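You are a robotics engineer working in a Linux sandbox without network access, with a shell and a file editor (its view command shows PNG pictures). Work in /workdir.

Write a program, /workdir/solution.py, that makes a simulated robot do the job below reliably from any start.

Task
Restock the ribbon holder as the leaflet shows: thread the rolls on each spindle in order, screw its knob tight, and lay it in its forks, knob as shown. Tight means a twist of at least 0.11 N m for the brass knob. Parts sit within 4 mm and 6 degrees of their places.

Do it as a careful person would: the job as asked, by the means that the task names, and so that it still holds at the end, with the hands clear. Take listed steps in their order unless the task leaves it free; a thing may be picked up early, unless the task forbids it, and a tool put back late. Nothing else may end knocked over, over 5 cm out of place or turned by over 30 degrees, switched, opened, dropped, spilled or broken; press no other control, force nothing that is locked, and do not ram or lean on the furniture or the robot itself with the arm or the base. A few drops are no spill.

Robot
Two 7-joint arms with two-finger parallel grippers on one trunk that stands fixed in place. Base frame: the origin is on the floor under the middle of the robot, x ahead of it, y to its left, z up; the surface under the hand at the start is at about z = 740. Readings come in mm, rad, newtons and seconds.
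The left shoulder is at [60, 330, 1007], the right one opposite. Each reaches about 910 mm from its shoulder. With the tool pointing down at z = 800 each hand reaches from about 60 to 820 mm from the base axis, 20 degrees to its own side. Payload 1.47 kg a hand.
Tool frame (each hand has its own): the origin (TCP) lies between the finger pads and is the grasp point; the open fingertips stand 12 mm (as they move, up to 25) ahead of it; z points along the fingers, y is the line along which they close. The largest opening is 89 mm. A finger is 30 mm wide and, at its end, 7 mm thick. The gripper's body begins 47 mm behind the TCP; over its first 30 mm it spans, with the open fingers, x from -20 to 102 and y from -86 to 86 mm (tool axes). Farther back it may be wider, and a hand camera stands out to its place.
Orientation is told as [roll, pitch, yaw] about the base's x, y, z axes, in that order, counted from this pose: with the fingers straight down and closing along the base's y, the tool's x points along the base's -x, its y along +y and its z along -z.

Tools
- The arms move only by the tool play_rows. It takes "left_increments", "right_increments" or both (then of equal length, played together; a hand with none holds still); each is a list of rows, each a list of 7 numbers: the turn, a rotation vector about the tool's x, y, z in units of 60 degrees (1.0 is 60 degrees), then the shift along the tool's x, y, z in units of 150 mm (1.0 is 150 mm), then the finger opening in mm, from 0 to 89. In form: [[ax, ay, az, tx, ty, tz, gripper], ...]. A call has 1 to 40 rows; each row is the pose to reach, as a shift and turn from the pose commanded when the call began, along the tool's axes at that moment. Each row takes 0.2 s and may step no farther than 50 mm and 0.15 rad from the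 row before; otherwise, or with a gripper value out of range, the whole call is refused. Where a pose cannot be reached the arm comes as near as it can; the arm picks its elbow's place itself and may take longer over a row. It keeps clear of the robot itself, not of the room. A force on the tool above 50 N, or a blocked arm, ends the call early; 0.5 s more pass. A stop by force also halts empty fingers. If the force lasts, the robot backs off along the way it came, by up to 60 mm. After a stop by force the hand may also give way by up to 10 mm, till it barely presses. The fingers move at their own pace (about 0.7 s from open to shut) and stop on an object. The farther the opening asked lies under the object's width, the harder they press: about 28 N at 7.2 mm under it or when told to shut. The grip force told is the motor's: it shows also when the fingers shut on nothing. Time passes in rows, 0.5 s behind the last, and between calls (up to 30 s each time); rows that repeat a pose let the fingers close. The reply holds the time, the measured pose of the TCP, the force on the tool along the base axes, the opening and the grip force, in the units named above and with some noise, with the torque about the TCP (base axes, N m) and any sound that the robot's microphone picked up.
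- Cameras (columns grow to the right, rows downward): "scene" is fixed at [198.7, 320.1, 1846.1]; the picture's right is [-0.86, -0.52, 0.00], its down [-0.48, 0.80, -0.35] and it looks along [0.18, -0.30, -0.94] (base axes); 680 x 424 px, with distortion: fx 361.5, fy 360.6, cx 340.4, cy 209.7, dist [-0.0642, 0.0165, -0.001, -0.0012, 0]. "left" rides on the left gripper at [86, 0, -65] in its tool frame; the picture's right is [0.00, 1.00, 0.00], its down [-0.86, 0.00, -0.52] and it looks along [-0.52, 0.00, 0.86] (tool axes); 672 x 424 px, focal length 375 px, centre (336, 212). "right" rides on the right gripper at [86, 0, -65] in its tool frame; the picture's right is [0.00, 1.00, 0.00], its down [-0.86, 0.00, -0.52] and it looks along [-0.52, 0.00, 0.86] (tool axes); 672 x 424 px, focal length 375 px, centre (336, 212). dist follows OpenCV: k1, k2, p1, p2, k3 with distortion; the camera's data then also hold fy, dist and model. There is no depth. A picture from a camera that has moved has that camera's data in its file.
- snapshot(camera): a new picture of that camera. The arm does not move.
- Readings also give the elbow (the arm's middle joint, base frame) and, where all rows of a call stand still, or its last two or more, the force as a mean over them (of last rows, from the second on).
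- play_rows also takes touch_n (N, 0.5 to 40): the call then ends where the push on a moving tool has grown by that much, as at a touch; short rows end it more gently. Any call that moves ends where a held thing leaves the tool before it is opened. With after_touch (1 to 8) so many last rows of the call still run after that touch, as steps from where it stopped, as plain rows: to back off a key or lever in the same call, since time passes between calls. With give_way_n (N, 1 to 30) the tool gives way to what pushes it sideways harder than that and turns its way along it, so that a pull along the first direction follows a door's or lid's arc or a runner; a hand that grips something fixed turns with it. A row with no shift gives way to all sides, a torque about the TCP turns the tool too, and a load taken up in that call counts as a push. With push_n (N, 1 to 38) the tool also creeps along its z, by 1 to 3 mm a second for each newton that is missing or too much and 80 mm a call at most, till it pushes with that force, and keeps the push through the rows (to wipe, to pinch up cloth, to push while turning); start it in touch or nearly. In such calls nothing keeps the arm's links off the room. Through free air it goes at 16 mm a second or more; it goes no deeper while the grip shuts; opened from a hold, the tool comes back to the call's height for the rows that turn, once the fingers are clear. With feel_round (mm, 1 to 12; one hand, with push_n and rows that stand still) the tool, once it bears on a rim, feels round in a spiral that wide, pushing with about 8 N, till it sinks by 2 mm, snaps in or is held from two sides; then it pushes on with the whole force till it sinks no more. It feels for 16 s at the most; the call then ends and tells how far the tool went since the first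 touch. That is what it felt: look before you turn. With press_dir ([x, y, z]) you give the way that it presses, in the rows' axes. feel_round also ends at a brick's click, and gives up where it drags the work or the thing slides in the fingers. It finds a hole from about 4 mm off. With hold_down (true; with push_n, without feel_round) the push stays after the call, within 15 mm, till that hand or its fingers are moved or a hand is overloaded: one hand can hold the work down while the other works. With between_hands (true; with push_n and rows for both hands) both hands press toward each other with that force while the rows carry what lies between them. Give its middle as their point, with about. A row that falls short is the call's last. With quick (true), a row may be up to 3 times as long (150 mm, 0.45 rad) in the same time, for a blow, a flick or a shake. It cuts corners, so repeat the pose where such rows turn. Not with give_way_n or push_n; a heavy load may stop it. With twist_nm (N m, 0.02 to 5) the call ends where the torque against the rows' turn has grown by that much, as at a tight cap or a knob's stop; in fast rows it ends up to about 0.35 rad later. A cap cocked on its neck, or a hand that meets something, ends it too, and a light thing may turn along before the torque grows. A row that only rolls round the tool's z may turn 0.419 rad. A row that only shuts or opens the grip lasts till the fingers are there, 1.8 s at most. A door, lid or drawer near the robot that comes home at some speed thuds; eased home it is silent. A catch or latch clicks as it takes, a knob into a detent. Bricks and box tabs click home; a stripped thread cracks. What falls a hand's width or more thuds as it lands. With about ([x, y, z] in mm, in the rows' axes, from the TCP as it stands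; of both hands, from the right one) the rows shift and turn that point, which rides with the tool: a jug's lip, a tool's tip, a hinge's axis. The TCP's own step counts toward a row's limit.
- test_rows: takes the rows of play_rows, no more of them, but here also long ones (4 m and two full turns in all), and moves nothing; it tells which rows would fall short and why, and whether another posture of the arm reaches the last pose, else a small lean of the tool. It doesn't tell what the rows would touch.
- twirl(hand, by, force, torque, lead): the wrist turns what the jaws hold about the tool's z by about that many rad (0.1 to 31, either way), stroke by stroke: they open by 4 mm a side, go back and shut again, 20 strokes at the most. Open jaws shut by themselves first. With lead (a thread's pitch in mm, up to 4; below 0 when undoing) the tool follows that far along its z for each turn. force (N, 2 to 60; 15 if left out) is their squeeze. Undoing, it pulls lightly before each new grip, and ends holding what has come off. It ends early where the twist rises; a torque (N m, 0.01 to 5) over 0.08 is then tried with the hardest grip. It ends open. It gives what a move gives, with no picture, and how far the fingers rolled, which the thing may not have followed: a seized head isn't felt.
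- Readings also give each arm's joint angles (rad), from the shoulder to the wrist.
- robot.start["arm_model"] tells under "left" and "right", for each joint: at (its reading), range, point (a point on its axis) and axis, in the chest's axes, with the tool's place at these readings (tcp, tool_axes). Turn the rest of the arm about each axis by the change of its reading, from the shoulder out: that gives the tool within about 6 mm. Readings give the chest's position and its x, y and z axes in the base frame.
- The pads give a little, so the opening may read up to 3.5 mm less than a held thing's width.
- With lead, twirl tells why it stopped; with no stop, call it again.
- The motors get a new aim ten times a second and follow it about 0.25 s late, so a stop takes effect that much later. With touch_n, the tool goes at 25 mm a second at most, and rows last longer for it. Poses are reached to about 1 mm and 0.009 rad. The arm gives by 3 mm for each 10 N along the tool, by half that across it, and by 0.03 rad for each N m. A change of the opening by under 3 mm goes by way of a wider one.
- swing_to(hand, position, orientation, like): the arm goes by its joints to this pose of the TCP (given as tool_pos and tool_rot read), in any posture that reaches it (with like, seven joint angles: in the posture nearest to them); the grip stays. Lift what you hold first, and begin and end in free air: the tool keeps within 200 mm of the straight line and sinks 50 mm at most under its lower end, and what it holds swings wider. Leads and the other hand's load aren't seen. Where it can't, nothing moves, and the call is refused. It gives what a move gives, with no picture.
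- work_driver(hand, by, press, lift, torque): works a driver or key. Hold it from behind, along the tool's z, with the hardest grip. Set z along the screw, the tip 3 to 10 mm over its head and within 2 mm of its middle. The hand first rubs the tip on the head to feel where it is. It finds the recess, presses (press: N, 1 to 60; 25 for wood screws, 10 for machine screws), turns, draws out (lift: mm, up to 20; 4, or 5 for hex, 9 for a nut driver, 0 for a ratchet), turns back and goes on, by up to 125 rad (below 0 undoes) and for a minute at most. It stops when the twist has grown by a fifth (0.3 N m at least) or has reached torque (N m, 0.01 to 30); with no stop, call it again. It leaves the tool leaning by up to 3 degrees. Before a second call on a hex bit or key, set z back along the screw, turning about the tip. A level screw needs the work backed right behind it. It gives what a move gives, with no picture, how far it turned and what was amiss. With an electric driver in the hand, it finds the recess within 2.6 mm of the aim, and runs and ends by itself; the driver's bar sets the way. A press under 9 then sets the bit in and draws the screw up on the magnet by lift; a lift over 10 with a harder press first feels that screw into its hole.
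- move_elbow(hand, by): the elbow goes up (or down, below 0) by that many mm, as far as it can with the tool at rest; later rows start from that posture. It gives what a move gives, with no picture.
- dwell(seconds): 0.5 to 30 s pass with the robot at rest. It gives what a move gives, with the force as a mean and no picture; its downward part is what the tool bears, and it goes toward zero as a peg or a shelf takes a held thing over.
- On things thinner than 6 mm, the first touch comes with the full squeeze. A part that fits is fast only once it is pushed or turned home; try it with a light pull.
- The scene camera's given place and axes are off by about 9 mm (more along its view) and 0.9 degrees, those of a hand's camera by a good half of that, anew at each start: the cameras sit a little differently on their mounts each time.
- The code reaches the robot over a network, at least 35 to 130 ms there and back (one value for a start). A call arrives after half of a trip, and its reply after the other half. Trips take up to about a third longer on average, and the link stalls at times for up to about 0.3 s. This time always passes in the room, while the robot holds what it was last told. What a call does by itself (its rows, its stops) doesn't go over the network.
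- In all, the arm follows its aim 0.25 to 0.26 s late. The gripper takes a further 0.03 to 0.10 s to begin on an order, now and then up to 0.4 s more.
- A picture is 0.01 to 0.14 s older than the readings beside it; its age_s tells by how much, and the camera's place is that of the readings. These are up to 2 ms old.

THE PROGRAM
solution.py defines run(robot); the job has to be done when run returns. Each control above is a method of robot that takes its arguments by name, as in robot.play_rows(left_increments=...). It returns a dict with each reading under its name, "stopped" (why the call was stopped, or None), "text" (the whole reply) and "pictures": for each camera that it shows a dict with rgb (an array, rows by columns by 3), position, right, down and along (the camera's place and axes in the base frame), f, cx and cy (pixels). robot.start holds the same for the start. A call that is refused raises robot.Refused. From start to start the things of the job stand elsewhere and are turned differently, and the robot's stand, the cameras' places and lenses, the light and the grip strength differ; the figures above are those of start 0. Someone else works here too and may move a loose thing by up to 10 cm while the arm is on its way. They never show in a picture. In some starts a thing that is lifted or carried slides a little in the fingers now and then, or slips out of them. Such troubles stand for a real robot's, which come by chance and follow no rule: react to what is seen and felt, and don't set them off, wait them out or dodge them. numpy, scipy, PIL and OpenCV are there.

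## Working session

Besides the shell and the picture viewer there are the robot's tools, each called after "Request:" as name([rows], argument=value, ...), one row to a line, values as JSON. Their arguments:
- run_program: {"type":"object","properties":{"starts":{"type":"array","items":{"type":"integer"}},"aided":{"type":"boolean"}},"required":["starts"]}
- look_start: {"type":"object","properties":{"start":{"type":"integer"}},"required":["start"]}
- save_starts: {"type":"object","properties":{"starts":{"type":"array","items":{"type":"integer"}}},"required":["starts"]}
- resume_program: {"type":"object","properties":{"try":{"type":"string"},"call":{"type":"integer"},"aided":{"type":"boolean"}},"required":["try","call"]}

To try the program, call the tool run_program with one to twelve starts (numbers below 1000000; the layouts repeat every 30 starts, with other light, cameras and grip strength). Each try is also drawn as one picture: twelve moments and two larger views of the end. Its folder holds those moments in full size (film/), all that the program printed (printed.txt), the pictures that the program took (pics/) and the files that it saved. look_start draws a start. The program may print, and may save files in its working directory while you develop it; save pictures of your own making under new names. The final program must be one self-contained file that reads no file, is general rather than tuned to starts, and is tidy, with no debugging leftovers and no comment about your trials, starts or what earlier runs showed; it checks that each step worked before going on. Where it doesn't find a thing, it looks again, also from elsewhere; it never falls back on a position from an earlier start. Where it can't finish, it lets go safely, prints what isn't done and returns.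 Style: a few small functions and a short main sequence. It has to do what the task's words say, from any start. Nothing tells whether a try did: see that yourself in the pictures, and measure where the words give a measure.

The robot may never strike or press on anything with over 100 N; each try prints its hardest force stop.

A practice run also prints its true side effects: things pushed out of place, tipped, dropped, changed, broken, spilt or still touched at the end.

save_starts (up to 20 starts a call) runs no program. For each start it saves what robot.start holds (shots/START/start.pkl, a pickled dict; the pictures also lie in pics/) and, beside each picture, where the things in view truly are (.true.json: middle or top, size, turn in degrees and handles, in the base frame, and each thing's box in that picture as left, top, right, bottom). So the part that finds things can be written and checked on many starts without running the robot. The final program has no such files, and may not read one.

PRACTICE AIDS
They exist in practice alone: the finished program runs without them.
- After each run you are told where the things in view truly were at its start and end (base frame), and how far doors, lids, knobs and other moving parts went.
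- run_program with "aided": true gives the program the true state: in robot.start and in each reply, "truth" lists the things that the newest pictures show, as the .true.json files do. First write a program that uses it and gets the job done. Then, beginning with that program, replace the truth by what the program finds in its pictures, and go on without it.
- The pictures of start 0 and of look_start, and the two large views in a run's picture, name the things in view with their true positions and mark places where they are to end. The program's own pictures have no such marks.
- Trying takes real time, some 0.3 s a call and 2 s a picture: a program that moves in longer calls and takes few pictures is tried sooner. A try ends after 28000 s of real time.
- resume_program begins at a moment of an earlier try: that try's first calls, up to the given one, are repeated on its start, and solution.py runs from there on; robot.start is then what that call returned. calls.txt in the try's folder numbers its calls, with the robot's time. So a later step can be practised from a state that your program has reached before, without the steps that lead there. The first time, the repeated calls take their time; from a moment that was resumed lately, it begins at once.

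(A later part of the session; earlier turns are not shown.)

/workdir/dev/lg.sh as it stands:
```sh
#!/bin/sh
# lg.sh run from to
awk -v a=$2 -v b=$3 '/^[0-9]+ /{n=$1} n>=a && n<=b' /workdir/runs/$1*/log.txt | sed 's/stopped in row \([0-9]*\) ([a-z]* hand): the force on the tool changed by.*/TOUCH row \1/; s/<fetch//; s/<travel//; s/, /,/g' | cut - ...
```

```bash
cd /workdir; dev/lg.sh 020_start67 22 70 200; dev/lg.sh 020_start78 52 73 200
```

```text
22 snapshot look<look_at<tour<survey
23 t64 r fly<look_at<tour<survey 10 [614.8,-262.8,1160.5] F [-0.4,-0.4,-1.0] gap 88.8 q [-0.0,0.2,-0.1,1.4,0.5,1.4,-1.4] ez 1290 
24 snapshot look<look_at<tour<survey
    trace [ 2.4 17.1  0.   0.   0.   0.1] 0.87 at [570.4  19.1 740. ]
    locate knob True (array([440.4,-59.9,756.5]),array([0.,0.,1.]))
    locate knob True (array([479.9,425.9,756.5]),array([0.,0.,1.]))
    locate spindle True (array([442.9,359.3,831.5]),array([0.,0.,1.]))
    locate spindle True (array([567.4,279.2,831.5]),array([0.,0.,1.]))
    plan_fetch spindle left tilt 0 polar [ 510.    -5.7 -121.9    0.     0.    35.7] stretch 452 stopover None
25 t74 r fly<confirm<seat_spindle 24 [230.9,-639.5,1103.2] F [0.3,0.0,-0.3] gap 88.8 q [-0.6,-0.4,-0.4,2.0,-0.2,1.5,-0.0] ez 1291 
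26 t79 l fly<confirm<seat_spindle 21 [540.6,320.2,983.6] F [0.7,0.0,-0.7] gap 55.9 q [-0.2,0.0,0.2,2.0,-0.0,1.2,0.6] ez 1299 
27 snapshot look<confirm<seat_spindle
28 t81 l fly<confirm<seat_spindle 6 [593.2,238.9,982.3] F [-0.6,-0.2,-0.6] gap 55.9 q [-0.1,0.2,0.3,1.7,-0.1,1.2,0.7] ez 1277 
29 snapshot look<confirm<seat_spindle
    locate spindle True (array([566.4,279.2,831.5]),array([0.,0.,1.]))
    best_trace spindle [ 0.   1.6  0.   0.   0.  18.6] 0.74 at [566.5 280.8 740. ]
30 t82 l fly<take<seat_spindle 5 [565.2,280.3,972.6] F [-0.5,-0.4,0.3] gap 55.9 q [-0.1,0.1,0.2,1.9,-0.0,1.1,0.6] ez 1288 
31 t87 l move<take<seat_spindle 10 [565.9,282.0,886.6] F [0.9,0.1,0.3] gap 55.9 q [-0.1,0.2,0.2,2.0,-0.1,0.9,0.6] ez 1278 
32 t88 l move<settle<take<seat_spindle 2 [566.7,280.0,884.4] F [-0.3,-0.4,-0.6] gap 55.9 q [-0.1,0.2,0.2,2.0,-0.1,0.9,0.6] ez 1283 
33 t89 l grip<take<seat_spindle 2 [566.6,280.1,884.4] F [0.0,-0.1,0.6] gap 12.9 q [-0.1,0.2,0.2,2.0,-0.1,0.9,0.6] ez 1283 
34 snapshot look<take<seat_spindle
    trace [-0.6  0.1  0.   0.   0.   0. ] 0.77 at [565.9 280.7 740. ]
35 t91 l move<take<seat_spindle 5 [568.0,280.7,908.4] F [0.2,0.0,-1.7] gap 12.9 q [-0.1,0.2,0.2,2.0,-0.1,1.0,0.6] ez 1284 
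36 t93 l fly<seat_spindle 10 [570.3,58.7,931.2] F [0.4,-0.7,-1.4] gap 12.9 q [0.2,0.4,0.4,1.6,-0.2,1.1,0.8] ez 1253 
37 t94 l move<insert_hex<seat_spindle 2 [570.3,47.1,931.5] F [0.0,-0.7,-1.9] gap 12.9 q [0.2,0.4,0.4,1.6,-0.2,1.2,0.8] ez 1251 
38 t98 l move<insert_hex<seat_spindle 16 [568.4,44.9,899.8] F [-0.1,-0.1,-0.4] gap 12.9 q [0.2,0.5,0.4,1.6,-0.2,1.1,0.8] ez 1246 TOUCH row 15
39 t99 l insert_hex<seat_spindle 2 [569.3,40.7,910.6] F [-0.1,-0.1,-1.7] gap 12.9 q [0.3,0.5,0.4,1.5,-0.3,1.2,0.9] ez 1235 
40 t101 l move<insert_hex<seat_spindle 12 [569.4,40.1,901.0] F [0.7,0.2,-0.8] gap 12.9 q [0.3,0.5,0.4,1.5,-0.3,1.2,0.9] ez 1236 TOUCH row 10
41 t104 l insert_hex<seat_spindle 12 [571.1,57.5,899.6] F [-0.7,-0.7,1.2] gap 12.9 q [0.2,0.5,0.4,1.7,-0.2,1.1,0.8] ez 1250 
42 t106 l move<insert_hex<seat_spindle 9 [570.6,58.0,899.4] F [0.6,0.5,0.7] gap 12.9 q [0.2,0.4,0.4,1.7,-0.2,1.1,0.8] ez 1248 TOUCH row 3
43 t107 l move<seat_spindle 5 [569.7,58.1,931.6] F [-0.3,0.2,-2.0] gap 12.9 q [0.2,0.4,0.4,1.6,-0.2,1.1,0.8] ez 1256 
!!! seat_spindle: the hex head did not sink into its socket
44 t109 l fly<put_down<free_hands 6 [464.8,74.1,908.7] F [0.2,0.5,-1.1] gap 12.9 q [0.1,0.1,0.4,2.1,-0.1,1.0,0.6] ez 1293 
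45 t111 l move<put_down<free_hands 10 [464.4,73.0,884.5] F [-0.4,-0.1,-0.4] gap 12.9 q [0.1,0.1,0.4,2.1,-0.1,0.9,0.6] ez 1289 TOUCH row 10
46 t113 l grip<release<put_down<free_hands 2 [464.4,72.9,884.5] F [0.3,-0.2,0.3] gap 53.8 q [0.1,0.1,0.4,2.1,-0.1,0.9,0.6] ez 1289 
47 t114 l move<release<put_down<free_hands 4 [465.5,75.0,954.6] F [0.2,0.0,0.4] gap 53.8 q [0.1,0.0,0.4,2.0,-0.0,1.1,0.6] ez 1299 
    plan_fetch spindle left tilt 0 polar [ 478.1  -32.3 -121.9    0.     0.    32.1] stretch 421 stopover None
48 t116 l fly<confirm<seat_spindle 5 [464.7,118.7,984.7] F [-0.9,-0.6,0.4] gap 55.8 q [0.1,-0.1,0.4,2.1,0.0,1.1,0.5] ez 1303 
49 snapshot look<confirm<seat_spindle
50 t118 l fly<confirm<seat_spindle 6 [463.7,30.0,987.3] F [0.2,0.3,0.5] gap 55.8 q [0.2,0.1,0.5,1.9,-0.1,1.2,0.7] ez 1293 
51 snapshot look<confirm<seat_spindle
    locate spindle True (array([464.6, 71.5,831.5]),array([0.,0.,1.]))
    best_trace spindle [  0.2   0.8   0.    0.    0.  -10.6] 0.76 at [464.8  72.3 740. ]
52 t120 l fly<take<seat_spindle 5 [465.2,70.4,969.8] F [-0.4,-0.3,-0.2] gap 55.8 q [0.1,0.0,0.4,2.0,-0.0,1.1,0.6] ez 1296 
53 t124 l move<take<seat_spindle 10 [462.7,74.0,883.6] F [-0.3,0.5,-0.2] gap 55.8 q [0.1,0.1,0.4,2.1,-0.1,0.9,0.6] ez 1290 
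54 t125 l move<settle<take<seat_spindle 2 [465.3,72.6,884.6] F [-0.3,-0.8,-0.8] gap 55.8 q [0.1,0.1,0.4,2.1,-0.1,0.9,0.6] ez 1293 
55 t126 l grip<take<seat_spindle 2 [465.8,72.6,884.7] F [0.1,0.8,0.2] gap 12.8 q [0.1,0.2,0.4,2.1,-0.1,0.9,0.6] ez 1289 
56 snapshot look<take<seat_spindle
    trace [-0.9 -0.6  0.   0.   0.  -0. ] 0.71 at [463.8  71.9 740. ]
57 t128 l move<take<seat_spindle 5 [466.4,71.6,910.0] F [0.1,0.5,-1.9] gap 12.8 q [0.1,0.1,0.4,2.1,-0.1,1.0,0.6] ez 1292 
58 t130 l fly<seat_spindle 6 [571.5,60.4,928.8] F [0.3,-0.2,-0.7] gap 12.8 q [0.2,0.4,0.4,1.6,-0.2,1.1,0.8] ez 1254 
59 t131 l move<insert_hex<seat_spindle 2 [570.6,49.2,930.1] F [-0.1,0.5,-1.5] gap 12.8 q [0.2,0.4,0.4,1.6,-0.2,1.1,0.8] ez 1251 
60 t134 l move<insert_hex<seat_spindle 15 [571.0,48.1,899.9] F [0.4,-0.1,0.2] gap 12.8 q [0.2,0.5,0.4,1.7,-0.2,1.1,0.8] ez 1246 TOUCH row 15
61 t135 l insert_hex<seat_spindle 2 [571.7,44.2,911.8] F [-0.2,1.1,-1.8] gap 12.8 q [0.3,0.5,0.3,1.5,-0.3,1.2,0.9] ez 1235 
62 t136 l move<settle<insert_hex<seat_spindle 2 [570.2,41.1,911.9] F [-0.1,-0.1,-1.8] gap 12.8 q [0.3,0.5,0.3,1.5,-0.3,1.2,0.9] ez 1237 
63 t137 l move<settle<insert_hex<seat_spindle 2 [571.1,42.1,911.3] F [-0.2,0.2,-1.6] gap 12.8 q [0.3,0.5,0.3,1.5,-0.3,1.2,0.9] ez 1235 
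64 t138 l move<settle<insert_hex<seat_spindle 2 [570.6,41.6,911.4] F [0.4,-0.7,-1.9] gap 12.8 q [0.3,0.5,0.3,1.5,-0.3,1.2,0.9] ez 1236 
65 t139 l move<settle<insert_hex<seat_spindle 2 [570.5,42.4,911.4] F [-0.2,-0.4,-0.9] gap 12.8 q [0.3,0.5,0.3,1.5,-0.3,1.2,0.9] ez 1235 
66 t140 l move<settle<insert_hex<seat_spindle 2 [571.5,42.2,911.6] F [0.4,-0.7,-1.2] gap 12.8 q [0.3,0.5,0.3,1.5,-0.3,1.2,0.9] ez 1236 
67 t142 l move<insert_hex<seat_spindle 12 [571.2,42.4,901.5] F [0.6,0.1,0.4] gap 12.8 q [0.3,0.5,0.3,1.5,-0.3,1.2,0.9] ez 1232 TOUCH row 9
68 t145 l insert_hex<seat_spindle 12 [571.0,58.1,899.9] F [-0.1,-1.5,4.3] gap 12.8 q [0.2,0.4,0.4,1.7,-0.2,1.1,0.8] ez 1250 
69 t146 l move<insert_hex<seat_spindle 9 [571.2,57.7,899.9] F [-0.5,-0.5,0.3] gap 12.8 q [0.2,0.4,0.3,1.7,-0.2,1.1,0.8] ez 1244 TOUCH row 3
70 t148 l move<seat_spindle 5 [571.3,60.9,932.1] F [0.3,0.2,-1.6] gap 12.8 q [0.2,0.4,0.4,1.6,-0.2,1.1,0.8] ez 1256 
!!! seat_spindle: the hex head did not sink into its socket
52 t125 l fly<confirm<seat_spindle 25 [229.8,640.7,1100.0] F [0.4,-1.0,-0.7] gap 53.6 q [0.1,-0.7,-0.8,2.0,-0.4,1.6,0.3] ez 1261 
53 t131 r fly<confirm<seat_spindle 24 [416.8,-131.0,985.3] F [0.6,0.1,0.9] gap 56.1 q [-0.0,-0.2,0.5,2.2,0.1,1.2,0.6] ez 1305 
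54 snapshot look<confirm<seat_spindle
55 t133 r fly<confirm<seat_spindle 6 [402.5,-216.9,984.3] F [0.4,1.0,-0.1] gap 56.1 q [-0.1,-0.4,0.4,2.4,0.2,1.2,0.4] ez 1294 
56 snapshot look<confirm<seat_spindle
    locate spindle True (array([ 409.9,-174.5, 831.5]),array([0.,0.,1.]))
    best_trace spindle [-0.1 -0.3  0.   0.   0.  22.6] 0.69 at [ 409.8 -174.8  740. ]
57 t135 r fly<take<seat_spindle 5 [408.2,-172.0,971.7] F [0.0,-0.2,-0.3] gap 56.1 q [-0.1,-0.3,0.5,2.3,0.2,1.1,0.4] ez 1298 
58 t139 r move<take<seat_spindle 10 [409.5,-175.6,882.5] F [-0.1,0.6,0.4] gap 56.1 q [-0.1,-0.2,0.5,2.5,0.1,0.8,0.4] ez 1301 
59 t140 r grip<take<seat_spindle 2 [409.6,-175.5,882.5] F [-0.6,-0.2,-0.7] gap 12.8 q [-0.1,-0.2,0.5,2.5,0.1,0.8,0.4] ez 1303 
60 snapshot look<take<seat_spindle
    trace [-0.6  0.8  0.   0.   0.   0. ] 0.83 at [ 408.9 -174.3  740. ]
61 t142 r move<take<seat_spindle 5 [408.9,-176.4,908.2] F [-0.3,0.5,-1.0] gap 12.8 q [-0.1,-0.2,0.5,2.4,0.1,0.9,0.4] ez 1301 
62 t145 r fly<seat_spindle 10 [520.2,-35.1,927.8] F [-0.6,-0.8,-2.1] gap 12.8 q [0.1,0.3,0.6,1.8,-0.2,1.1,0.2] ez 1268 
63 t146 r move<insert_hex<seat_spindle 2 [531.2,-41.5,928.5] F [-0.4,-0.4,-1.9] gap 12.8 q [0.1,0.4,0.5,1.8,-0.2,1.1,0.2] ez 1265 
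64 t149 r move<insert_hex<seat_spindle 15 [533.2,-42.0,902.0] F [-0.4,0.3,-1.8] gap 12.8 q [0.1,0.4,0.5,1.8,-0.2,1.0,0.2] ez 1262 TOUCH row 13
65 t150 r insert_hex<seat_spindle 2 [536.8,-43.3,913.5] F [-0.4,-0.3,-2.0] gap 12.8 q [0.0,0.4,0.5,1.7,-0.1,1.2,0.1] ez 1254 
66 t151 r move<settle<insert_hex<seat_spindle 2 [537.3,-44.3,913.8] F [0.2,-0.3,-1.8] gap 12.8 q [0.0,0.4,0.5,1.7,-0.1,1.2,0.1] ez 1250 
67 t152 r move<settle<insert_hex<seat_spindle 2 [536.4,-45.1,913.3] F [1.0,0.0,-1.0] gap 12.8 q [0.0,0.4,0.5,1.7,-0.1,1.2,0.1] ez 1252 
68 t153 r move<settle<insert_hex<seat_spindle 2 [536.6,-45.2,912.7] F [-0.2,-0.1,-2.4] gap 12.8 q [0.0,0.4,0.5,1.7,-0.1,1.1,0.1] ez 1254 
69 t155 r move<insert_hex<seat_spindle 12 [537.7,-43.6,903.3] F [0.4,0.5,-1.6] gap 12.8 q [0.0,0.5,0.5,1.7,-0.1,1.1,0.1] ez 1249 TOUCH row 9
70 t158 r insert_hex<seat_spindle 12 [522.8,-36.0,901.7] F [0.7,-1.0,0.9] gap 12.8 q [0.1,0.4,0.5,1.8,-0.2,1.0,0.2] ez 1266 
71 t159 r move<insert_hex<seat_spindle 9 [522.3,-36.0,901.7] F [0.1,0.0,-0.6] gap 12.8 q [0.1,0.4,0.5,1.8,-0.2,1.0,0.2] ez 1265 TOUCH row 3
72 t161 r move<seat_spindle 4 [521.4,-36.2,929.3] F [0.3,-0.8,-2.2] gap 12.8 q [0.1,0.3,0.5,1.8,-0.2,1.1,0.2] ez 1270 
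!!! seat_spindle: the hex head did not sink into its socket
73 t163 r fly<put_down<free_hands 7 [416.4,44.4,910.3] F [-1.0,0.0,-1.0] gap 12.8 q [0.2,0.3,0.6,1.9,-0.2,1.0,0.2] ez 1279 
```

```bash
cd /workdir && for r in 61 63; do grep -h "close_gap\|lower_into\|release<lay" runs/020_start$r/log.txt | cut -c1-220; echo; done; dev/lg.sh 020_start66 340 389 200
```

```text
237 t654 l move<lower_into_forks<lay_spindle 2 [580.0, 10.2, 837.7] F [0.1, -0.8, -3.9] gap 51.7 q [3.0, -1.2, -1.8, 1.3, -1.2, 1.6, -0.4] ez 1105 
238 t655 l move<settle<lower_into_forks<lay_spindle 2 [580.4, 11.2, 837.3] F [-0.5, 0.0, -4.3] gap 51.7 q [3.0, -1.2, -1.8, 1.3, -1.2, 1.6, -0.4] ez 1107 
239 t660 l move<lower_into_forks<lay_spindle 20 [580.5, 11.8, 804.4] F [-0.3, -1.4, 0.5] gap 51.7 q [3.0, -1.2, -1.9, 1.4, -1.2, 1.5, -0.4] ez 1094 stopped in row 20 (left hand): the force on the tool changed by as much 
240 t661 l grip<release<lay_spindle 2 [580.3, 11.6, 803.1] F [-0.8, 1.0, 0.0] gap 65.7 q [3.0, -1.2, -1.9, 1.4, -1.2, 1.5, -0.4] ez 1094 
241 t662 l move<release<lay_spindle 2 [580.3, 11.6, 803.1] F [0.3, -0.5, 0.5] gap 65.7 q [3.0, -1.2, -1.9, 1.4, -1.2, 1.5, -0.4] ez 1094 
242 t663 l move<close_gap<lay_spindle 6 [579.8, -14.5, 803.0] F [-0.3, -1.0, -0.4] gap 65.7 q [3.1, -1.4, -1.6, 1.3, -1.5, 1.8, -0.4] ez 1040  left hand out of reach, approached as far as the arm can: row 4 (row 4: joint
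243 t664 l move<settle<close_gap<lay_spindle 2 [580.0, -14.3, 803.4] F [0.5, 0.2, 0.4] gap 65.7 q [3.1, -1.4, -1.6, 1.3, -1.5, 1.8, -0.4] ez 1040  left hand out of reach, approached as far as the arm can: row 1 (row 1: j
244 t665 l move<settle<close_gap<lay_spindle 2 [580.0, -14.4, 803.4] F [0.3, -0.7, -0.7] gap 65.7 q [3.1, -1.4, -1.6, 1.3, -1.5, 1.8, -0.4] ez 1040  left hand out of reach, approached as far as the arm can: row 1 (row 1:
245 t666 l move<settle<close_gap<lay_spindle 2 [580.0, -14.4, 803.3] F [-0.5, -0.1, 0.1] gap 65.7 q [3.1, -1.4, -1.6, 1.3, -1.5, 1.8, -0.4] ez 1040  left hand out of reach, approached as far as the arm can: row 1 (row 1:
246 t666 l move<settle<close_gap<lay_spindle 2 [580.0, -14.4, 803.4] F [0.4, 0.5, -0.2] gap 65.7 q [3.1, -1.4, -1.6, 1.3, -1.5, 1.8, -0.4] ez 1040  left hand out of reach, approached as far as the arm can: row 1 (row 1: 
247 t667 l move<settle<close_gap<lay_spindle 2 [580.0, -14.4, 803.4] F [-0.1, 0.6, -0.3] gap 65.7 q [3.1, -1.4, -1.6, 1.3, -1.5, 1.8, -0.4] ez 1040  left hand out of reach, approached as far as the arm can: row 1 (row 1:
248 t668 l grip<close_gap<lay_spindle 2 [580.0, -14.4, 803.4] F [-0.1, 0.1, -0.1] gap 51.6 q [3.1, -1.4, -1.6, 1.3, -1.5, 1.8, -0.4] ez 1040 
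249 t670 l move<close_gap<lay_spindle 5 [580.1, -9.1, 803.5] F [0.6, -0.8, -0.3] gap 51.6 q [3.0, -1.4, -1.6, 1.3, -1.5, 1.8, -0.4] ez 1043 
250 t671 l grip<close_gap<lay_spindle 2 [580.1, -9.1, 803.5] F [0.4, -0.1, 0.3] gap 65.7 q [3.0, -1.4, -1.6, 1.3, -1.5, 1.8, -0.4] ez 1043 
382 t1096 l move<lower_into_forks<lay_spindle 2 [657.3, 12.6, 874.5] F [-1.1, -0.4, -4.1] gap 57.4 q [0.1, 0.8, 0.7, 1.4, -1.0, 1.1, -0.5] ez 1185 
383 t1097 l move<settle<lower_into_forks<lay_spindle 2 [657.7, 13.1, 875.8] F [-0.3, -0.1, -4.0] gap 57.4 q [0.1, 0.8, 0.7, 1.4, -1.0, 1.1, -0.5] ez 1189 
384 t1101 l move<lower_into_forks<lay_spindle 20 [659.3, 13.4, 841.6] F [-0.2, -0.1, -1.1] gap 57.4 q [0.1, 0.8, 0.7, 1.4, -1.0, 1.1, -0.4] ez 1173 
385 t1102 l grip<release<lay_spindle 2 [659.0, 13.5, 839.3] F [0.4, -0.6, -0.5] gap 71.5 q [0.1, 0.8, 0.7, 1.4, -1.0, 1.0, -0.4] ez 1174 
386 t1103 l move<release<lay_spindle 2 [659.1, 13.5, 839.4] F [-0.5, 0.1, 0.0] gap 71.5 q [0.1, 0.8, 0.7, 1.4, -1.0, 1.0, -0.4] ez 1174 
387 t1106 l move<close_gap<lay_spindle 6 [658.4, -35.8, 838.9] F [0.0, 1.0, -0.5] gap 71.5 q [0.3, 0.9, 0.6, 1.2, -1.0, 1.1, -0.4] ez 1148 
388 t1107 l move<settle<close_gap<lay_spindle 2 [659.1, -36.3, 838.9] F [0.2, -0.3, -0.1] gap 71.5 q [0.3, 0.9, 0.6, 1.2, -1.0, 1.1, -0.4] ez 1143 
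389 t1109 l grip<close_gap<lay_spindle 2 [658.9, -36.4, 838.9] F [-0.2, -0.2, 0.1] gap 57.6 q [0.3, 0.9, 0.6, 1.2, -1.0, 1.1, -0.4] ez 1144 
390 t1110 l move<close_gap<lay_spindle 3 [659.3, -33.8, 839.4] F [-0.4, 0.2, -0.3] gap 57.6 q [0.3, 0.9, 0.6, 1.2, -1.0, 1.1, -0.4] ez 1146 
391 t1111 l grip<close_gap<lay_spindle 2 [659.3, -33.8, 839.5] F [-0.4, 0.1, 0.0] gap 71.9 q [0.3, 0.9, 0.6, 1.2, -1.0, 1.1, -0.4] ez 1146 

237 t621 l move<lower_into_forks<lay_spindle 2 [680.7, 60.0, 833.2] F [0.2, -1.0, -4.1] gap 51.6 q [0.7, 0.8, -0.3, 1.3, -0.1, 1.0, -1.0] ez 1172 
238 t625 l move<lower_into_forks<lay_spindle 20 [680.3, 60.6, 804.5] F [0.8, 0.3, -0.2] gap 51.6 q [0.6, 0.8, -0.2, 1.3, -0.1, 0.9, -1.0] ez 1159 stopped in row 18 (left hand): the force on the tool changed by as much as
239 t626 l grip<release<lay_spindle 2 [680.0, 60.4, 803.4] F [-1.4, 0.4, 0.5] gap 66.0 q [0.6, 0.9, -0.2, 1.3, -0.1, 0.9, -1.0] ez 1159 
240 t627 l move<release<lay_spindle 2 [680.0, 60.4, 803.5] F [0.1, -0.4, 0.4] gap 66.0 q [0.6, 0.9, -0.2, 1.3, -0.1, 0.9, -1.0] ez 1159 
241 t630 l move<close_gap<lay_spindle 6 [680.3, 14.4, 805.4] F [0.4, -0.6, -0.1] gap 66.0 q [0.7, 0.9, -0.2, 1.1, -0.1, 1.0, -1.0] ez 1136 
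242 t631 l move<settle<close_gap<lay_spindle 2 [679.8, 12.6, 802.0] F [-0.2, -0.4, 0.9] gap 66.0 q [0.7, 0.9, -0.2, 1.1, -0.1, 1.0, -1.0] ez 1136 
243 t632 l move<settle<close_gap<lay_spindle 2 [680.0, 12.8, 804.3] F [-0.4, 0.3, 0.4] gap 66.0 q [0.7, 0.9, -0.2, 1.1, -0.1, 1.0, -1.0] ez 1138 
244 t633 l grip<close_gap<lay_spindle 2 [679.9, 12.8, 803.3] F [-0.1, 0.1, -0.6] gap 51.8 q [0.7, 1.0, -0.2, 1.1, -0.1, 1.0, -1.0] ez 1135 
245 t635 l move<close_gap<lay_spindle 5 [679.2, 17.3, 803.5] F [0.2, -0.1, 0.1] gap 51.8 q [0.7, 0.9, -0.2, 1.2, -0.1, 1.0, -1.0] ez 1138 
246 t636 l grip<close_gap<lay_spindle 2 [679.2, 17.3, 803.5] F [0.0, 0.3, -0.5] gap 66.1 q [0.7, 0.9, -0.2, 1.2, -0.1, 1.0, -1.0] ez 1138 
405 t1080 l move<lower_into_forks<lay_spindle 2 [758.4, 63.4, 871.5] F [0.0, 0.3, -3.7] gap 57.5 q [0.9, 0.9, -0.7, 1.4, 0.1, 0.5, -1.0] ez 1154 
406 t1084 l move<lower_into_forks<lay_spindle 19 [758.7, 62.9, 843.5] F [-0.9, -0.2, -2.0] gap 57.5 q [0.9, 1.0, -0.7, 1.4, 0.1, 0.5, -1.0] ez 1141 stopped in row 17 (left hand): the force on the tool changed by as much 
407 t1085 l grip<release<lay_spindle 2 [758.6, 63.0, 842.3] F [-0.5, 0.2, -0.2] gap 71.5 q [0.9, 1.0, -0.7, 1.4, 0.1, 0.5, -1.0] ez 1139 
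408 t1086 l move<release<lay_spindle 2 [758.6, 63.0, 842.4] F [-0.4, -0.2, -0.8] gap 71.5 q [0.9, 1.0, -0.7, 1.4, 0.1, 0.5, -1.0] ez 1139 
409 t1089 l move<close_gap<lay_spindle 7 [758.2, 13.9, 843.4] F [0.9, 0.3, 0.1] gap 71.5 q [0.9, 1.0, -0.7, 1.2, 0.1, 0.6, -0.9] ez 1121 
410 t1090 l move<settle<close_gap<lay_spindle 2 [757.7, 12.3, 842.3] F [0.3, 0.3, -1.0] gap 71.5 q [0.9, 1.0, -0.7, 1.2, 0.1, 0.6, -0.9] ez 1117 
411 t1091 l move<settle<close_gap<lay_spindle 2 [759.1, 13.0, 842.5] F [-0.2, -0.6, 0.5] gap 71.5 q [0.9, 1.0, -0.7, 1.2, 0.1, 0.6, -0.9] ez 1120 
412 t1092 l grip<close_gap<lay_spindle 2 [759.0, 13.0, 842.3] F [-0.7, -0.1, 0.9] gap 57.6 q [0.9, 1.0, -0.7, 1.2, 0.1, 0.6, -0.9] ez 1120 
413 t1094 l move<close_gap<lay_spindle 4 [759.2, 15.8, 842.8] F [-2.7, -0.8, 0.4] gap 57.6 q [0.9, 1.0, -0.7, 1.2, 0.1, 0.6, -0.9] ez 1117 
414 t1095 l grip<close_gap<lay_spindle 2 [759.9, 16.4, 842.7] F [-0.1, -0.6, 0.5] gap 71.9 q [0.9, 1.0, -0.7, 1.2, 0.1, 0.6, -0.9] ez 1117 

340 t836 l move<settle<touch<set_on_stud<put_knob_on<screw_knob 2 [420.4,14.7,974.7] F [0.2,0.0,-1.3] gap 32.1 q [1.4,0.0,-0.7,2.0,0.0,1.1,0.2] ez 1295 
341 t837 l move<settle<touch<set_on_stud<put_knob_on<screw_knob 2 [420.3,14.7,974.7] F [0.9,0.3,-0.4] gap 32.1 q [1.4,0.0,-0.7,2.0,0.0,1.1,0.2] ez 1295 
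342 t840 l move<touch<set_on_stud<put_knob_on<screw_knob 14 [419.8,15.1,966.4] F [-0.3,0.5,0.0] gap 32.1 q [1.4,0.0,-0.7,2.0,0.0,1.1,0.2] ez 1296 TOUCH row 11
343 t903 l screw_knob 0 [419.7,14.8,961.9] F [0.2,0.2,-0.1] gap 47.9 q [0.6,0.0,0.2,2.0,-0.0,1.1,-2.6] ez 1297  fingers rolled: 18.5 strokes: 7
344 t965 l screw_knob 0 [420.4,15.3,958.8] F [0.1,-0.2,-0.5] gap 47.9 q [0.4,0.0,0.3,2.0,-0.0,1.1,-2.6] ez 1299  fingers rolled: 15.708 strokes: 6
345 t998 l screw_knob 0 [419.9,15.2,957.3] F [0.9,0.1,0.4] gap 47.2 q [0.4,0.0,0.3,2.0,-0.0,1.1,0.1] ez 1299 the twist at the wrist rose to the torque asked for fingers rolled: 3.334 strokes: 4
346 t999 l grip<screw_knob 2 [419.9,15.2,957.3] F [-0.1,0.0,0.3] gap 50.4 q [0.4,0.0,0.3,2.0,-0.0,1.1,0.1] ez 1299 
347 t1000 l move<screw_knob 4 [420.4,14.5,1006.7] F [0.2,0.1,0.1] gap 50.4 q [0.4,-0.0,0.3,1.9,-0.0,1.2,0.1] ez 1300 
348 t1007 l fly<take<lay_spindle 28 [364.5,-5.0,854.1] F [-0.1,-0.9,-0.3] gap 74.3 q [0.7,0.6,0.8,2.2,-1.6,1.8,2.7] ez 1220 
349 t1010 l move<take<lay_spindle 7 [412.1,12.4,847.6] F [0.4,0.3,-0.2] gap 74.3 q [0.6,0.6,0.7,2.3,-1.7,1.8,2.7] ez 1222 
350 t1011 l move<settle<take<lay_spindle 2 [414.9,12.6,845.5] F [1.8,0.3,-0.4] gap 74.3 q [0.6,0.6,0.7,2.2,-1.7,1.7,2.7] ez 1223 
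351 t1012 l grip<take<lay_spindle 2 [415.0,12.7,845.7] F [-0.6,-1.1,-0.3] gap 57.6 q [0.6,0.6,0.7,2.2,-1.7,1.7,2.7] ez 1223 
352 t1014 l move<take<lay_spindle 5 [415.3,13.3,869.7] F [0.1,-0.1,-3.7] gap 57.6 q [0.5,0.5,0.7,2.3,-1.7,1.7,2.7] ez 1236 
353 t1021 l fly<lay_spindle 32 [607.4,59.9,871.1] F [0.0,0.3,-4.4] gap 57.6 q [-0.1,0.8,0.9,1.4,-0.8,1.4,-0.7] ez 1179 
354 snapshot look<check_hold<lay_spindle
    best_trace assembly [ 8.7 -0.9  0.4  0.  -0.   0. ] 0.69 at [606.6 167.2 857.9]
355 t1022 l move<lower_into_forks<lay_spindle 2 [611.4,62.8,878.8] F [0.2,-0.1,-4.4] gap 57.6 q [-0.1,0.8,0.9,1.4,-0.8,1.4,-0.7] ez 1180 
356 t1023 l move<settle<lower_into_forks<lay_spindle 2 [610.0,62.5,880.4] F [0.1,0.5,-4.3] gap 57.6 q [-0.1,0.8,0.9,1.4,-0.8,1.4,-0.7] ez 1181 
357 t1028 l move<lower_into_forks<lay_spindle 20 [610.0,63.4,844.5] F [-0.2,0.4,-1.2] gap 57.6 q [-0.1,0.9,0.9,1.4,-0.8,1.3,-0.7] ez 1169 
358 t1029 l move<lower_into_forks<lay_spindle 2 [610.1,59.4,880.2] F [-0.2,0.6,-4.4] gap 57.6 q [-0.1,0.8,0.9,1.4,-0.8,1.4,-0.7] ez 1180 
359 t1034 l move<lower_into_forks<lay_spindle 20 [610.8,58.9,844.4] F [1.0,0.0,-0.7] gap 57.6 q [-0.1,0.9,0.9,1.4,-0.8,1.3,-0.6] ez 1167 TOUCH row 20
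360 t1035 l move<lower_into_forks<lay_spindle 2 [609.7,66.2,878.9] F [-0.2,-0.3,-3.1] gap 57.6 q [-0.1,0.8,0.9,1.4,-0.8,1.4,-0.7] ez 1181 
361 t1036 l move<settle<lower_into_forks<lay_spindle 2 [610.1,65.6,879.9] F [0.8,-0.2,-3.3] gap 57.6 q [-0.1,0.8,0.9,1.4,-0.8,1.4,-0.7] ez 1179 
362 t1041 l move<lower_into_forks<lay_spindle 20 [610.3,63.2,844.7] F [-0.5,0.6,-0.4] gap 57.6 q [-0.1,0.9,0.9,1.4,-0.8,1.3,-0.7] ez 1170 
363 t1042 l move<lower_into_forks<lay_spindle 2 [610.3,66.1,878.2] F [0.0,-1.2,-3.6] gap 57.6 q [-0.1,0.8,0.9,1.4,-0.8,1.4,-0.7] ez 1183 
!!! lay_spindle: the spindle does not sink into its forks
364 t1048 l fly<put_down<free_hands 29 [477.0,-83.8,872.0] F [-0.2,0.3,-3.8] gap 57.6 q [-0.2,0.6,1.0,2.4,-3.0,1.0,2.6] ez 1232 
365 t1051 l move<put_down<free_hands 10 [480.8,-88.5,847.1] F [0.1,0.3,-2.3] gap 57.6 q [0.1,0.5,0.7,2.4,-3.1,1.1,2.8] ez 1237 
366 t1052 l grip<release<put_down<free_hands 2 [480.3,-88.2,846.9] F [-1.1,-0.1,-0.8] gap 71.8 q [0.1,0.5,0.7,2.4,-3.1,1.1,2.8] ez 1237 
367 t1053 l move<release<put_down<free_hands 4 [481.3,-90.3,916.7] F [0.5,-0.2,0.0] gap 71.8 q [0.0,0.3,0.8,2.4,-3.0,0.9,2.8] ez 1278 
368 t1057 l fly<take<lay_spindle 14 [432.4,-74.8,849.0] F [-0.3,-0.5,0.2] gap 73.4 q [0.3,0.5,0.8,2.4,-2.5,1.4,2.7] ez 1241 
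369 t1060 l move<take<lay_spindle 7 [484.7,-91.5,842.5] F [-0.1,0.6,0.6] gap 73.4 q [0.3,0.6,0.7,2.3,-2.6,1.3,2.6] ez 1219 
370 t1061 l move<settle<take<lay_spindle 2 [482.9,-94.1,841.9] F [-0.2,0.2,1.2] gap 73.4 q [0.3,0.6,0.7,2.3,-2.5,1.3,2.6] ez 1217 
371 t1063 l grip<take<lay_spindle 2 [483.1,-93.9,842.3] F [0.8,-0.2,0.3] gap 57.6 q [0.3,0.6,0.7,2.3,-2.6,1.3,2.6] ez 1223 
372 t1064 l move<take<lay_spindle 5 [482.4,-94.1,866.6] F [0.1,-1.0,-3.9] gap 57.6 q [0.2,0.6,0.8,2.3,-2.5,1.3,2.6] ez 1240 
373 t1071 l fly<lay_spindle 31 [607.8,62.6,872.6] F [-0.7,-0.1,-4.0] gap 57.6 q [-0.0,0.8,0.8,1.4,-0.7,1.3,-0.7] ez 1185 
374 snapshot look<check_hold<lay_spindle
    best_trace assembly [ 0.4 -1.4  3.9  0.   0.  -0. ] 0.56 at [607.  167.  866.3]
375 t1073 l move<lower_into_forks<lay_spindle 2 [610.3,64.6,872.1] F [-0.5,0.0,-3.7] gap 57.6 q [-0.0,0.8,0.8,1.4,-0.7,1.3,-0.7] ez 1185 
376 t1077 l move<lower_into_forks<lay_spindle 19 [610.9,64.2,841.3] F [0.0,0.8,-1.4] gap 57.6 q [-0.0,0.8,0.8,1.4,-0.8,1.3,-0.7] ez 1173 TOUCH row 18
377 t1078 l grip<release<lay_spindle 2 [610.7,64.1,840.8] F [0.5,-0.8,-0.5] gap 71.6 q [-0.0,0.8,0.8,1.4,-0.8,1.3,-0.7] ez 1173 
378 t1079 l move<release<lay_spindle 2 [610.7,64.2,840.9] F [0.5,-1.3,0.5] gap 71.6 q [-0.0,0.8,0.8,1.4,-0.8,1.3,-0.7] ez 1173 
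379 t1082 l move<close_gap<lay_spindle 7 [610.4,11.7,840.0] F [0.3,0.1,0.0] gap 71.6 q [0.1,0.9,0.8,1.2,-0.8,1.4,-0.7] ez 1150 
380 t1083 l move<settle<close_gap<lay_spindle 2 [611.7,10.5,840.3] F [0.3,-0.3,0.0] gap 71.6 q [0.1,0.9,0.8,1.2,-0.8,1.4,-0.7] ez 1152 
381 t1084 l move<settle<close_gap<lay_spindle 2 [610.0,10.5,841.3] F [-0.8,-0.7,-0.2] gap 71.6 q [0.1,0.9,0.8,1.2,-0.8,1.4,-0.7] ez 1151 
382 t1085 l grip<close_gap<lay_spindle 2 [610.0,10.5,841.3] F [0.4,0.6,0.3] gap 57.7 q [0.1,0.9,0.8,1.2,-0.8,1.4,-0.7] ez 1151 
383 t1086 l move<close_gap<lay_spindle 3 [610.5,12.8,841.6] F [-0.8,-0.2,0.6] gap 57.7 q [0.1,0.9,0.8,1.2,-0.8,1.4,-0.7] ez 1150 
384 t1087 l grip<close_gap<lay_spindle 2 [610.5,12.8,841.6] F [0.7,0.7,0.8] gap 71.6 q [0.1,0.9,0.8,1.2,-0.8,1.4,-0.7] ez 1150 
385 t1089 l move<lay_spindle 4 [610.4,12.4,912.5] F [0.5,0.6,0.0] gap 71.6 q [0.1,0.9,0.8,1.1,-0.7,1.5,-0.7] ez 1172 
386 t1094 l fly<look_at<look_round<lies_in_forks<lay_spindle 22 [569.6,70.2,1036.1] F [-0.3,0.4,0.2] gap 71.6 q [-0.2,0.0,0.7,2.0,-0.4,0.7,0.8] ez 1300 
387 snapshot look<look_at<look_round<lies_in_forks<lay_spindle
388 t1096 l fly<look_at<look_round<lies_in_forks<lay_spindle 7 [451.4,69.0,1034.2] F [0.1,0.6,-0.6] gap 71.6 q [-0.1,-0.4,0.7,2.4,-0.1,0.7,0.7] ez 1291 
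389 snapshot look<look_at<look_round<lies_in_forks<lay_spindle
    locate assembly True (array([610.6, 70.8,834.8]),array([-0.,-1., 0.]))
```

```bash
cd /workdir && grep -h "^    trace" runs/020_start67/log.txt | head -2; for r in runs/019* runs/020*; do echo $r $(grep -h "^    trace" $r/log.txt | head -2 | cut -c11- | tr -s ' '); done; dev/lg.sh 020_start78 73 76 200;  dev/lg.sh 020_start78 355 372 240; dev/lg.sh 020_start61 222 238 200
```

```text
    trace [ 0.9  1.9  0.   0.   0.  -0.2] 0.67 at [568.9   3.9 740. ]
    trace [ 2.4 17.1  0.   0.   0.   0.1] 0.87 at [570.4  19.1 740. ]
runs/019_start34 [ 4. 1.2 0. 0. 0. -0. ] 0.80 at [620. 67.2 740. ] [5.1 3.8 0. 0. 0. 0. ] 0.89 at [621.1 69.8 740. ]
runs/019_start45 [-1.2 2.8 0. 0. 0. 0.2] 0.83 at [570.8 68.8 740. ] [-2.5 3.2 0. 0. 0. 0. ] 0.89 at [569.5 69.2 740. ]
runs/019_start50 [ 2.3 2.4 0. 0. 0. -0.1] 0.85 at [570.3 120.4 740. ] [2.3 1.6 0. 0. 0. 0.1] 0.87 at [570.3 119.6 740. ]
runs/019_start54 [-7.2 4.2 0. 0. 0. 0.1] 0.93 at [520.8 170.2 740. ] [-7.9 3.8 0. 0. 0. -0. ] 0.91 at [520.1 169.8 740. ]
runs/019_start56 [-4.4 -3.5 0. 0. 0. 0.2] 0.91 at [419.6 70.5 740. ] [-3.4 -4.3 0. 0. 0. -0.2] 0.83 at [420.6 69.7 740. ]
runs/019_start68 [ 0.4 -0.7 0. 0. 0. 0.1] 0.90 at [520.4 -30.7 740. ] [ 0.6 -0.7 0. 0. 0. -0. ] 0.86 at [520.6 -30.7 740. ]
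runs/019_start69 [-3.4 1.8 0. 0. 0. 0.2] 0.79 at [520.6 119.8 740. ] [-3.6 0.7 0. 0. 0. -0.2] 0.86 at [520.4 118.7 740. ]
runs/019_start72 [1.8 1.3 0. 0. 0. 0. ] 0.89 at [469.8 119.3 740. ] [ 2.2 1.3 0. 0. 0. -0.1] 0.91 at [470.2 119.3 740. ]
runs/020_start60 [-3.6 -5.8 0. 0. 0. -0.3] 0.84 at [420.4 20.2 740. ] [-3.4 -6.6 0. 0. 0. 0.1] 0.89 at [420.6 19.4 740. ]
runs/020_start61 [-0.6 -0.9 0. 0. 0. 0.1] 0.74 at [471.4 21.1 740. ] [-2.1 -1.9 0. 0. 0. 0.2] 0.88 at [469.9 20.1 740. ]
runs/020_start62 [4.5 5.6 0. 0. 0. 0.1] 0.91 at [520.5 119.6 740. ] [ 4.3 5.9 0. 0. 0. -0.2] 0.91 at [520.3 119.9 740. ]
runs/020_start63 [-5.6 4.3 0. 0. 0. 0.1] 0.87 at [570.4 70.3 740. ] [-5.5 4.1 0. 0. 0. -0.2] 0.90 at [570.5 70.1 740. ]
runs/020_start65 [-1.8 3.6 0. 0. 0. -0.1] 0.82 at [470.2 -30.4 740. ] [-2. 2.8 0. 0. 0. 0.1] 0.88 at [470. -31.2 740. ]
runs/020_start66 [ 7.2 7.4 0. 0. 0. -0. ] 0.88 at [419.2 69.4 740. ] [8.2 7.1 0. 0. 0. 0. ] 0.92 at [420.2 69.1 740. ]
runs/020_start67 [ 0.9 1.9 0. 0. 0. -0.2] 0.67 at [568.9 3.9 740. ] [ 2.4 17.1 0. 0. 0. 0.1] 0.87 at [570.4 19.1 740. ]
runs/020_start74 [-5.4 -5. 0. 0. 0. 0. ] 0.88 at [570.6 121. 740. ] [-5.7 -6.2 0. 0. 0. 0. ] 0.89 at [570.3 119.8 740. ]
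runs/020_start76 [-5.8 -0.8 0. 0. 0. -0. ] 0.81 at [470.2 69.2 740. ] [-5.8 -0.7 0. 0. 0. 0.1] 0.92 at [470.2 69.3 740. ]
runs/020_start77 [-1.8 2.3 0. 0. 0. -0.1] 0.85 at [470.2 68.3 740. ] [-1.5 4.2 0. 0. 0. -0.1] 0.88 at [470.5 70.2 740. ]
runs/020_start78 [ 1.3 -9.7 0. 0. 0. 0. ] 0.89 at [521.3 20.3 740. ] [ 0.2 -9.9 0. 0. 0. -0. ] 0.94 at [520.2 20.1 740. ]
runs/020_start79 [-3.2 3.4 0. 0. 0. 0.3] 0.79 at [520.8 -30.6 740. ] [-4. 3.4 0. 0. 0. 0.2] 0.95 at [520. -30.6 740. ]
73 t163 r fly<put_down<free_hands 7 [416.4,44.4,910.3] F [-1.0,0.0,-1.0] gap 12.8 q [0.2,0.3,0.6,1.9,-0.2,1.0,0.2] ez 1279 
74 t165 r move<put_down<free_hands 10 [417.4,41.9,887.0] F [-0.5,-0.5,0.7] gap 12.8 q [0.2,0.3,0.6,2.0,-0.2,0.9,0.2] ez 1275 TOUCH row 10
75 t167 r grip<release<put_down<free_hands 2 [417.4,42.0,887.1] F [0.4,0.4,-0.8] gap 53.3 q [0.2,0.3,0.6,2.0,-0.2,0.9,0.2] ez 1275 
76 t168 r move<release<put_down<free_hands 4 [418.3,41.7,957.9] F [0.0,-0.2,-0.5] gap 53.3 q [0.2,0.2,0.6,1.9,-0.1,1.1,0.2] ez 1288 
    plan_fetch spindle right tilt 0 polar [ 515.5   46.4 -122.2    0.     0.    -6.5] stretch 457 stopover None
355 t825 r move<settle<touch<set_on_stud<put_knob_on<screw_knob 2 [519.4,-35.7,974.2] F [1.2,0.2,-0.4] gap 31.1 q [0.3,0.3,0.3,1.7,-0.1,1.2,-0.3] ez 1275 
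356 t826 r move<settle<touch<set_on_stud<put_knob_on<screw_knob 2 [519.8,-36.2,975.8] F [0.0,1.1,0.0] gap 31.1 q [0.3,0.3,0.3,1.7,-0.1,1.2,-0.2] ez 1277 
357 t827 r move<settle<touch<set_on_stud<put_knob_on<screw_knob 2 [519.5,-35.7,974.6] F [0.2,0.3,-1.1] gap 31.1 q [0.3,0.3,0.3,1.7,-0.1,1.2,-0.3] ez 1277 
358 t829 r move<touch<set_on_stud<put_knob_on<screw_knob 13 [519.5,-35.3,970.9] F [1.4,-0.7,0.9] gap 31.1 q [0.3,0.3,0.3,1.7,-0.1,1.2,-0.3] ez 1278 TOUCH row 5
359 t891 r screw_knob 0 [519.3,-35.7,967.6] F [0.4,0.6,0.4] gap 47.7 q [0.6,0.2,0.0,1.7,-0.0,1.2,2.7] ez 1278  fingers rolled: 18.675 strokes: 7
360 t954 r screw_knob 0 [517.0,-33.0,966.3] F [1.0,0.2,0.0] gap 47.7 q [0.6,0.2,0.0,1.7,-0.0,1.2,2.7] ez 1277  fingers rolled: 15.708 strokes: 6
361 t987 r screw_knob 0 [517.2,-32.8,966.5] F [0.3,1.0,0.7] gap 47.7 q [0.3,0.3,0.3,1.7,-0.1,1.2,-0.1] ez 1277 the twist at the wrist rose to the torque asked for fingers rolled: 3.334 strokes: 4
362 t988 r grip<screw_knob 2 [517.2,-32.8,966.5] F [-0.1,0.1,0.1] gap 49.4 q [0.3,0.3,0.3,1.7,-0.1,1.2,-0.1] ez 1277 
363 t990 r move<screw_knob 4 [516.9,-32.1,1018.2] F [-0.3,0.9,0.5] gap 49.4 q [0.3,0.2,0.3,1.6,-0.1,1.3,-0.1] ez 1277 
!!! screw_knob: the knob did not come tight
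364 t993 r fly<look_at<look_round<has_knob<screw_knob 14 [457.8,-86.1,1065.3] F [0.3,0.0,-0.5] gap 49.4 q [0.3,-0.4,0.3,2.3,-0.3,0.8,0.8] ez 1297 
365 snapshot look<look_at<look_round<has_knob<screw_knob
366 t995 r fly<look_at<look_round<has_knob<screw_knob 7 [457.3,15.0,1068.3] F [-0.2,1.2,0.4] gap 49.4 q [0.3,-0.1,0.5,2.0,-0.4,0.9,1.0] ez 1302 
367 snapshot look<look_at<look_round<has_knob<screw_knob
    shows knob brown True
    shows knob brown True
368 t998 r fly<reach_knob<screw_knob 12 [519.1,-33.9,1016.9] F [0.5,0.0,0.7] gap 47.3 q [0.2,0.3,0.4,1.6,-0.1,1.3,0.5] ez 1279 
369 t1001 r move<reach_knob<screw_knob 7 [518.8,-35.4,962.2] F [0.3,0.8,0.1] gap 47.3 q [0.2,0.3,0.4,1.7,-0.1,1.2,0.5] ez 1273 
370 t1002 r move<settle<reach_knob<screw_knob 2 [520.3,-35.3,962.5] F [-0.5,-0.5,-0.8] gap 47.3 q [0.2,0.3,0.4,1.7,-0.1,1.2,0.5] ez 1275 
371 t1014 r screw_knob 0 [519.9,-34.2,962.6] F [-0.2,0.0,0.2] gap 47.3 q [0.2,0.3,0.4,1.7,-0.1,1.2,0.6] ez 1276 the twist at the wrist rose to the torque asked for fingers rolled: 0.035 strokes: 2
372 t1015 r grip<screw_knob 2 [519.9,-34.2,962.6] F [-1.5,-0.1,0.9] gap 49.4 q [0.2,0.3,0.4,1.7,-0.1,1.2,0.6] ez 1276 
222 t462 r move<settle<touch<set_on_stud<put_knob_on<screw_knob 2 [470.2,76.1,974.7] F [0.4,0.3,0.3] gap 31.5 q [0.7,0.4,0.1,1.6,-0.0,1.2,0.3] ez 1261 
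223 t464 r move<settle<touch<set_on_stud<put_knob_on<screw_knob 2 [470.8,76.2,975.3] F [-1.6,-0.2,-0.9] gap 31.5 q [0.7,0.4,0.1,1.5,-0.0,1.2,0.3] ez 1261 
224 t466 r move<touch<set_on_stud<put_knob_on<screw_knob 14 [470.9,76.3,967.2] F [-0.1,-0.3,-1.4] gap 31.5 q [0.7,0.4,0.1,1.6,-0.0,1.2,0.3] ez 1261 TOUCH row 10
225 t528 r screw_knob 0 [468.6,76.2,964.9] F [0.5,0.7,-0.9] gap 47.7 q [0.9,0.4,-0.1,1.6,0.0,1.2,2.9] ez 1261  fingers rolled: 18.326 strokes: 7
226 t589 r screw_knob 0 [470.6,74.5,962.7] F [0.5,-0.3,-0.1] gap 47.7 q [0.8,0.4,-0.0,1.6,0.0,1.2,2.7] ez 1258  fingers rolled: 15.533 strokes: 6
227 t624 r screw_knob 0 [469.8,75.4,962.3] F [-0.6,-0.6,-0.3] gap 47.7 q [0.4,0.4,0.4,1.6,-0.2,1.2,-0.5] ez 1258 the twist at the wrist rose to the torque asked for fingers rolled: 3.77 strokes: 4
228 t625 r grip<screw_knob 2 [469.8,75.4,962.4] F [0.9,0.2,-0.5] gap 49.6 q [0.4,0.4,0.4,1.6,-0.2,1.2,-0.5] ez 1258 
229 t626 r move<screw_knob 4 [469.7,75.4,1013.8] F [-0.6,-0.3,-0.2] gap 49.6 q [0.4,0.4,0.4,1.4,-0.2,1.4,-0.6] ez 1261 
230 t634 r fly<take<lay_spindle 36 [229.3,-639.1,1101.8] F [0.6,0.1,0.7] gap 49.6 q [-0.6,-0.5,-0.4,2.1,-0.2,1.5,-0.0] ez 1289 
231 t642 l fly<take<lay_spindle 37 [470.6,136.5,854.5] F [-0.2,0.3,-0.1] gap 68.0 q [2.0,-0.9,-2.0,2.3,0.9,0.8,-2.5] ez 1175 
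232 t646 l move<take<lay_spindle 7 [471.3,83.0,846.4] F [1.2,0.7,-0.5] gap 68.0 q [2.1,-0.9,-2.0,2.3,1.0,0.7,-2.5] ez 1162 
233 t647 l grip<take<lay_spindle 2 [471.0,83.0,845.8] F [-0.4,-0.3,-0.3] gap 51.7 q [2.1,-0.9,-2.0,2.3,1.0,0.7,-2.5] ez 1161 
234 t648 l move<take<lay_spindle 5 [470.7,82.7,870.7] F [-0.3,-1.0,-3.0] gap 51.7 q [2.1,-0.9,-1.9,2.4,1.0,0.7,-2.5] ez 1176 
235 t653 l fly<lay_spindle 18 [582.5,12.1,832.5] F [0.3,0.5,-3.6] gap 51.7 q [3.0,-1.2,-1.8,1.4,-1.2,1.6,-0.4] ez 1104 
236 snapshot look<check_hold<lay_spindle
    best_trace assembly [ 3.7  0.7 -0.7 -0.  -0.  -0. ] 0.83 at [583.3 122.4 821.4]
237 t654 l move<lower_into_forks<lay_spindle 2 [580.0,10.2,837.7] F [0.1,-0.8,-3.9] gap 51.7 q [3.0,-1.2,-1.8,1.3,-1.2,1.6,-0.4] ez 1105 
238 t655 l move<settle<lower_into_forks<lay_spindle 2 [580.4,11.2,837.3] F [-0.5,0.0,-4.3] gap 51.7 q [3.0,-1.2,-1.8,1.3,-1.2,1.6,-0.4] ez 1107 
```

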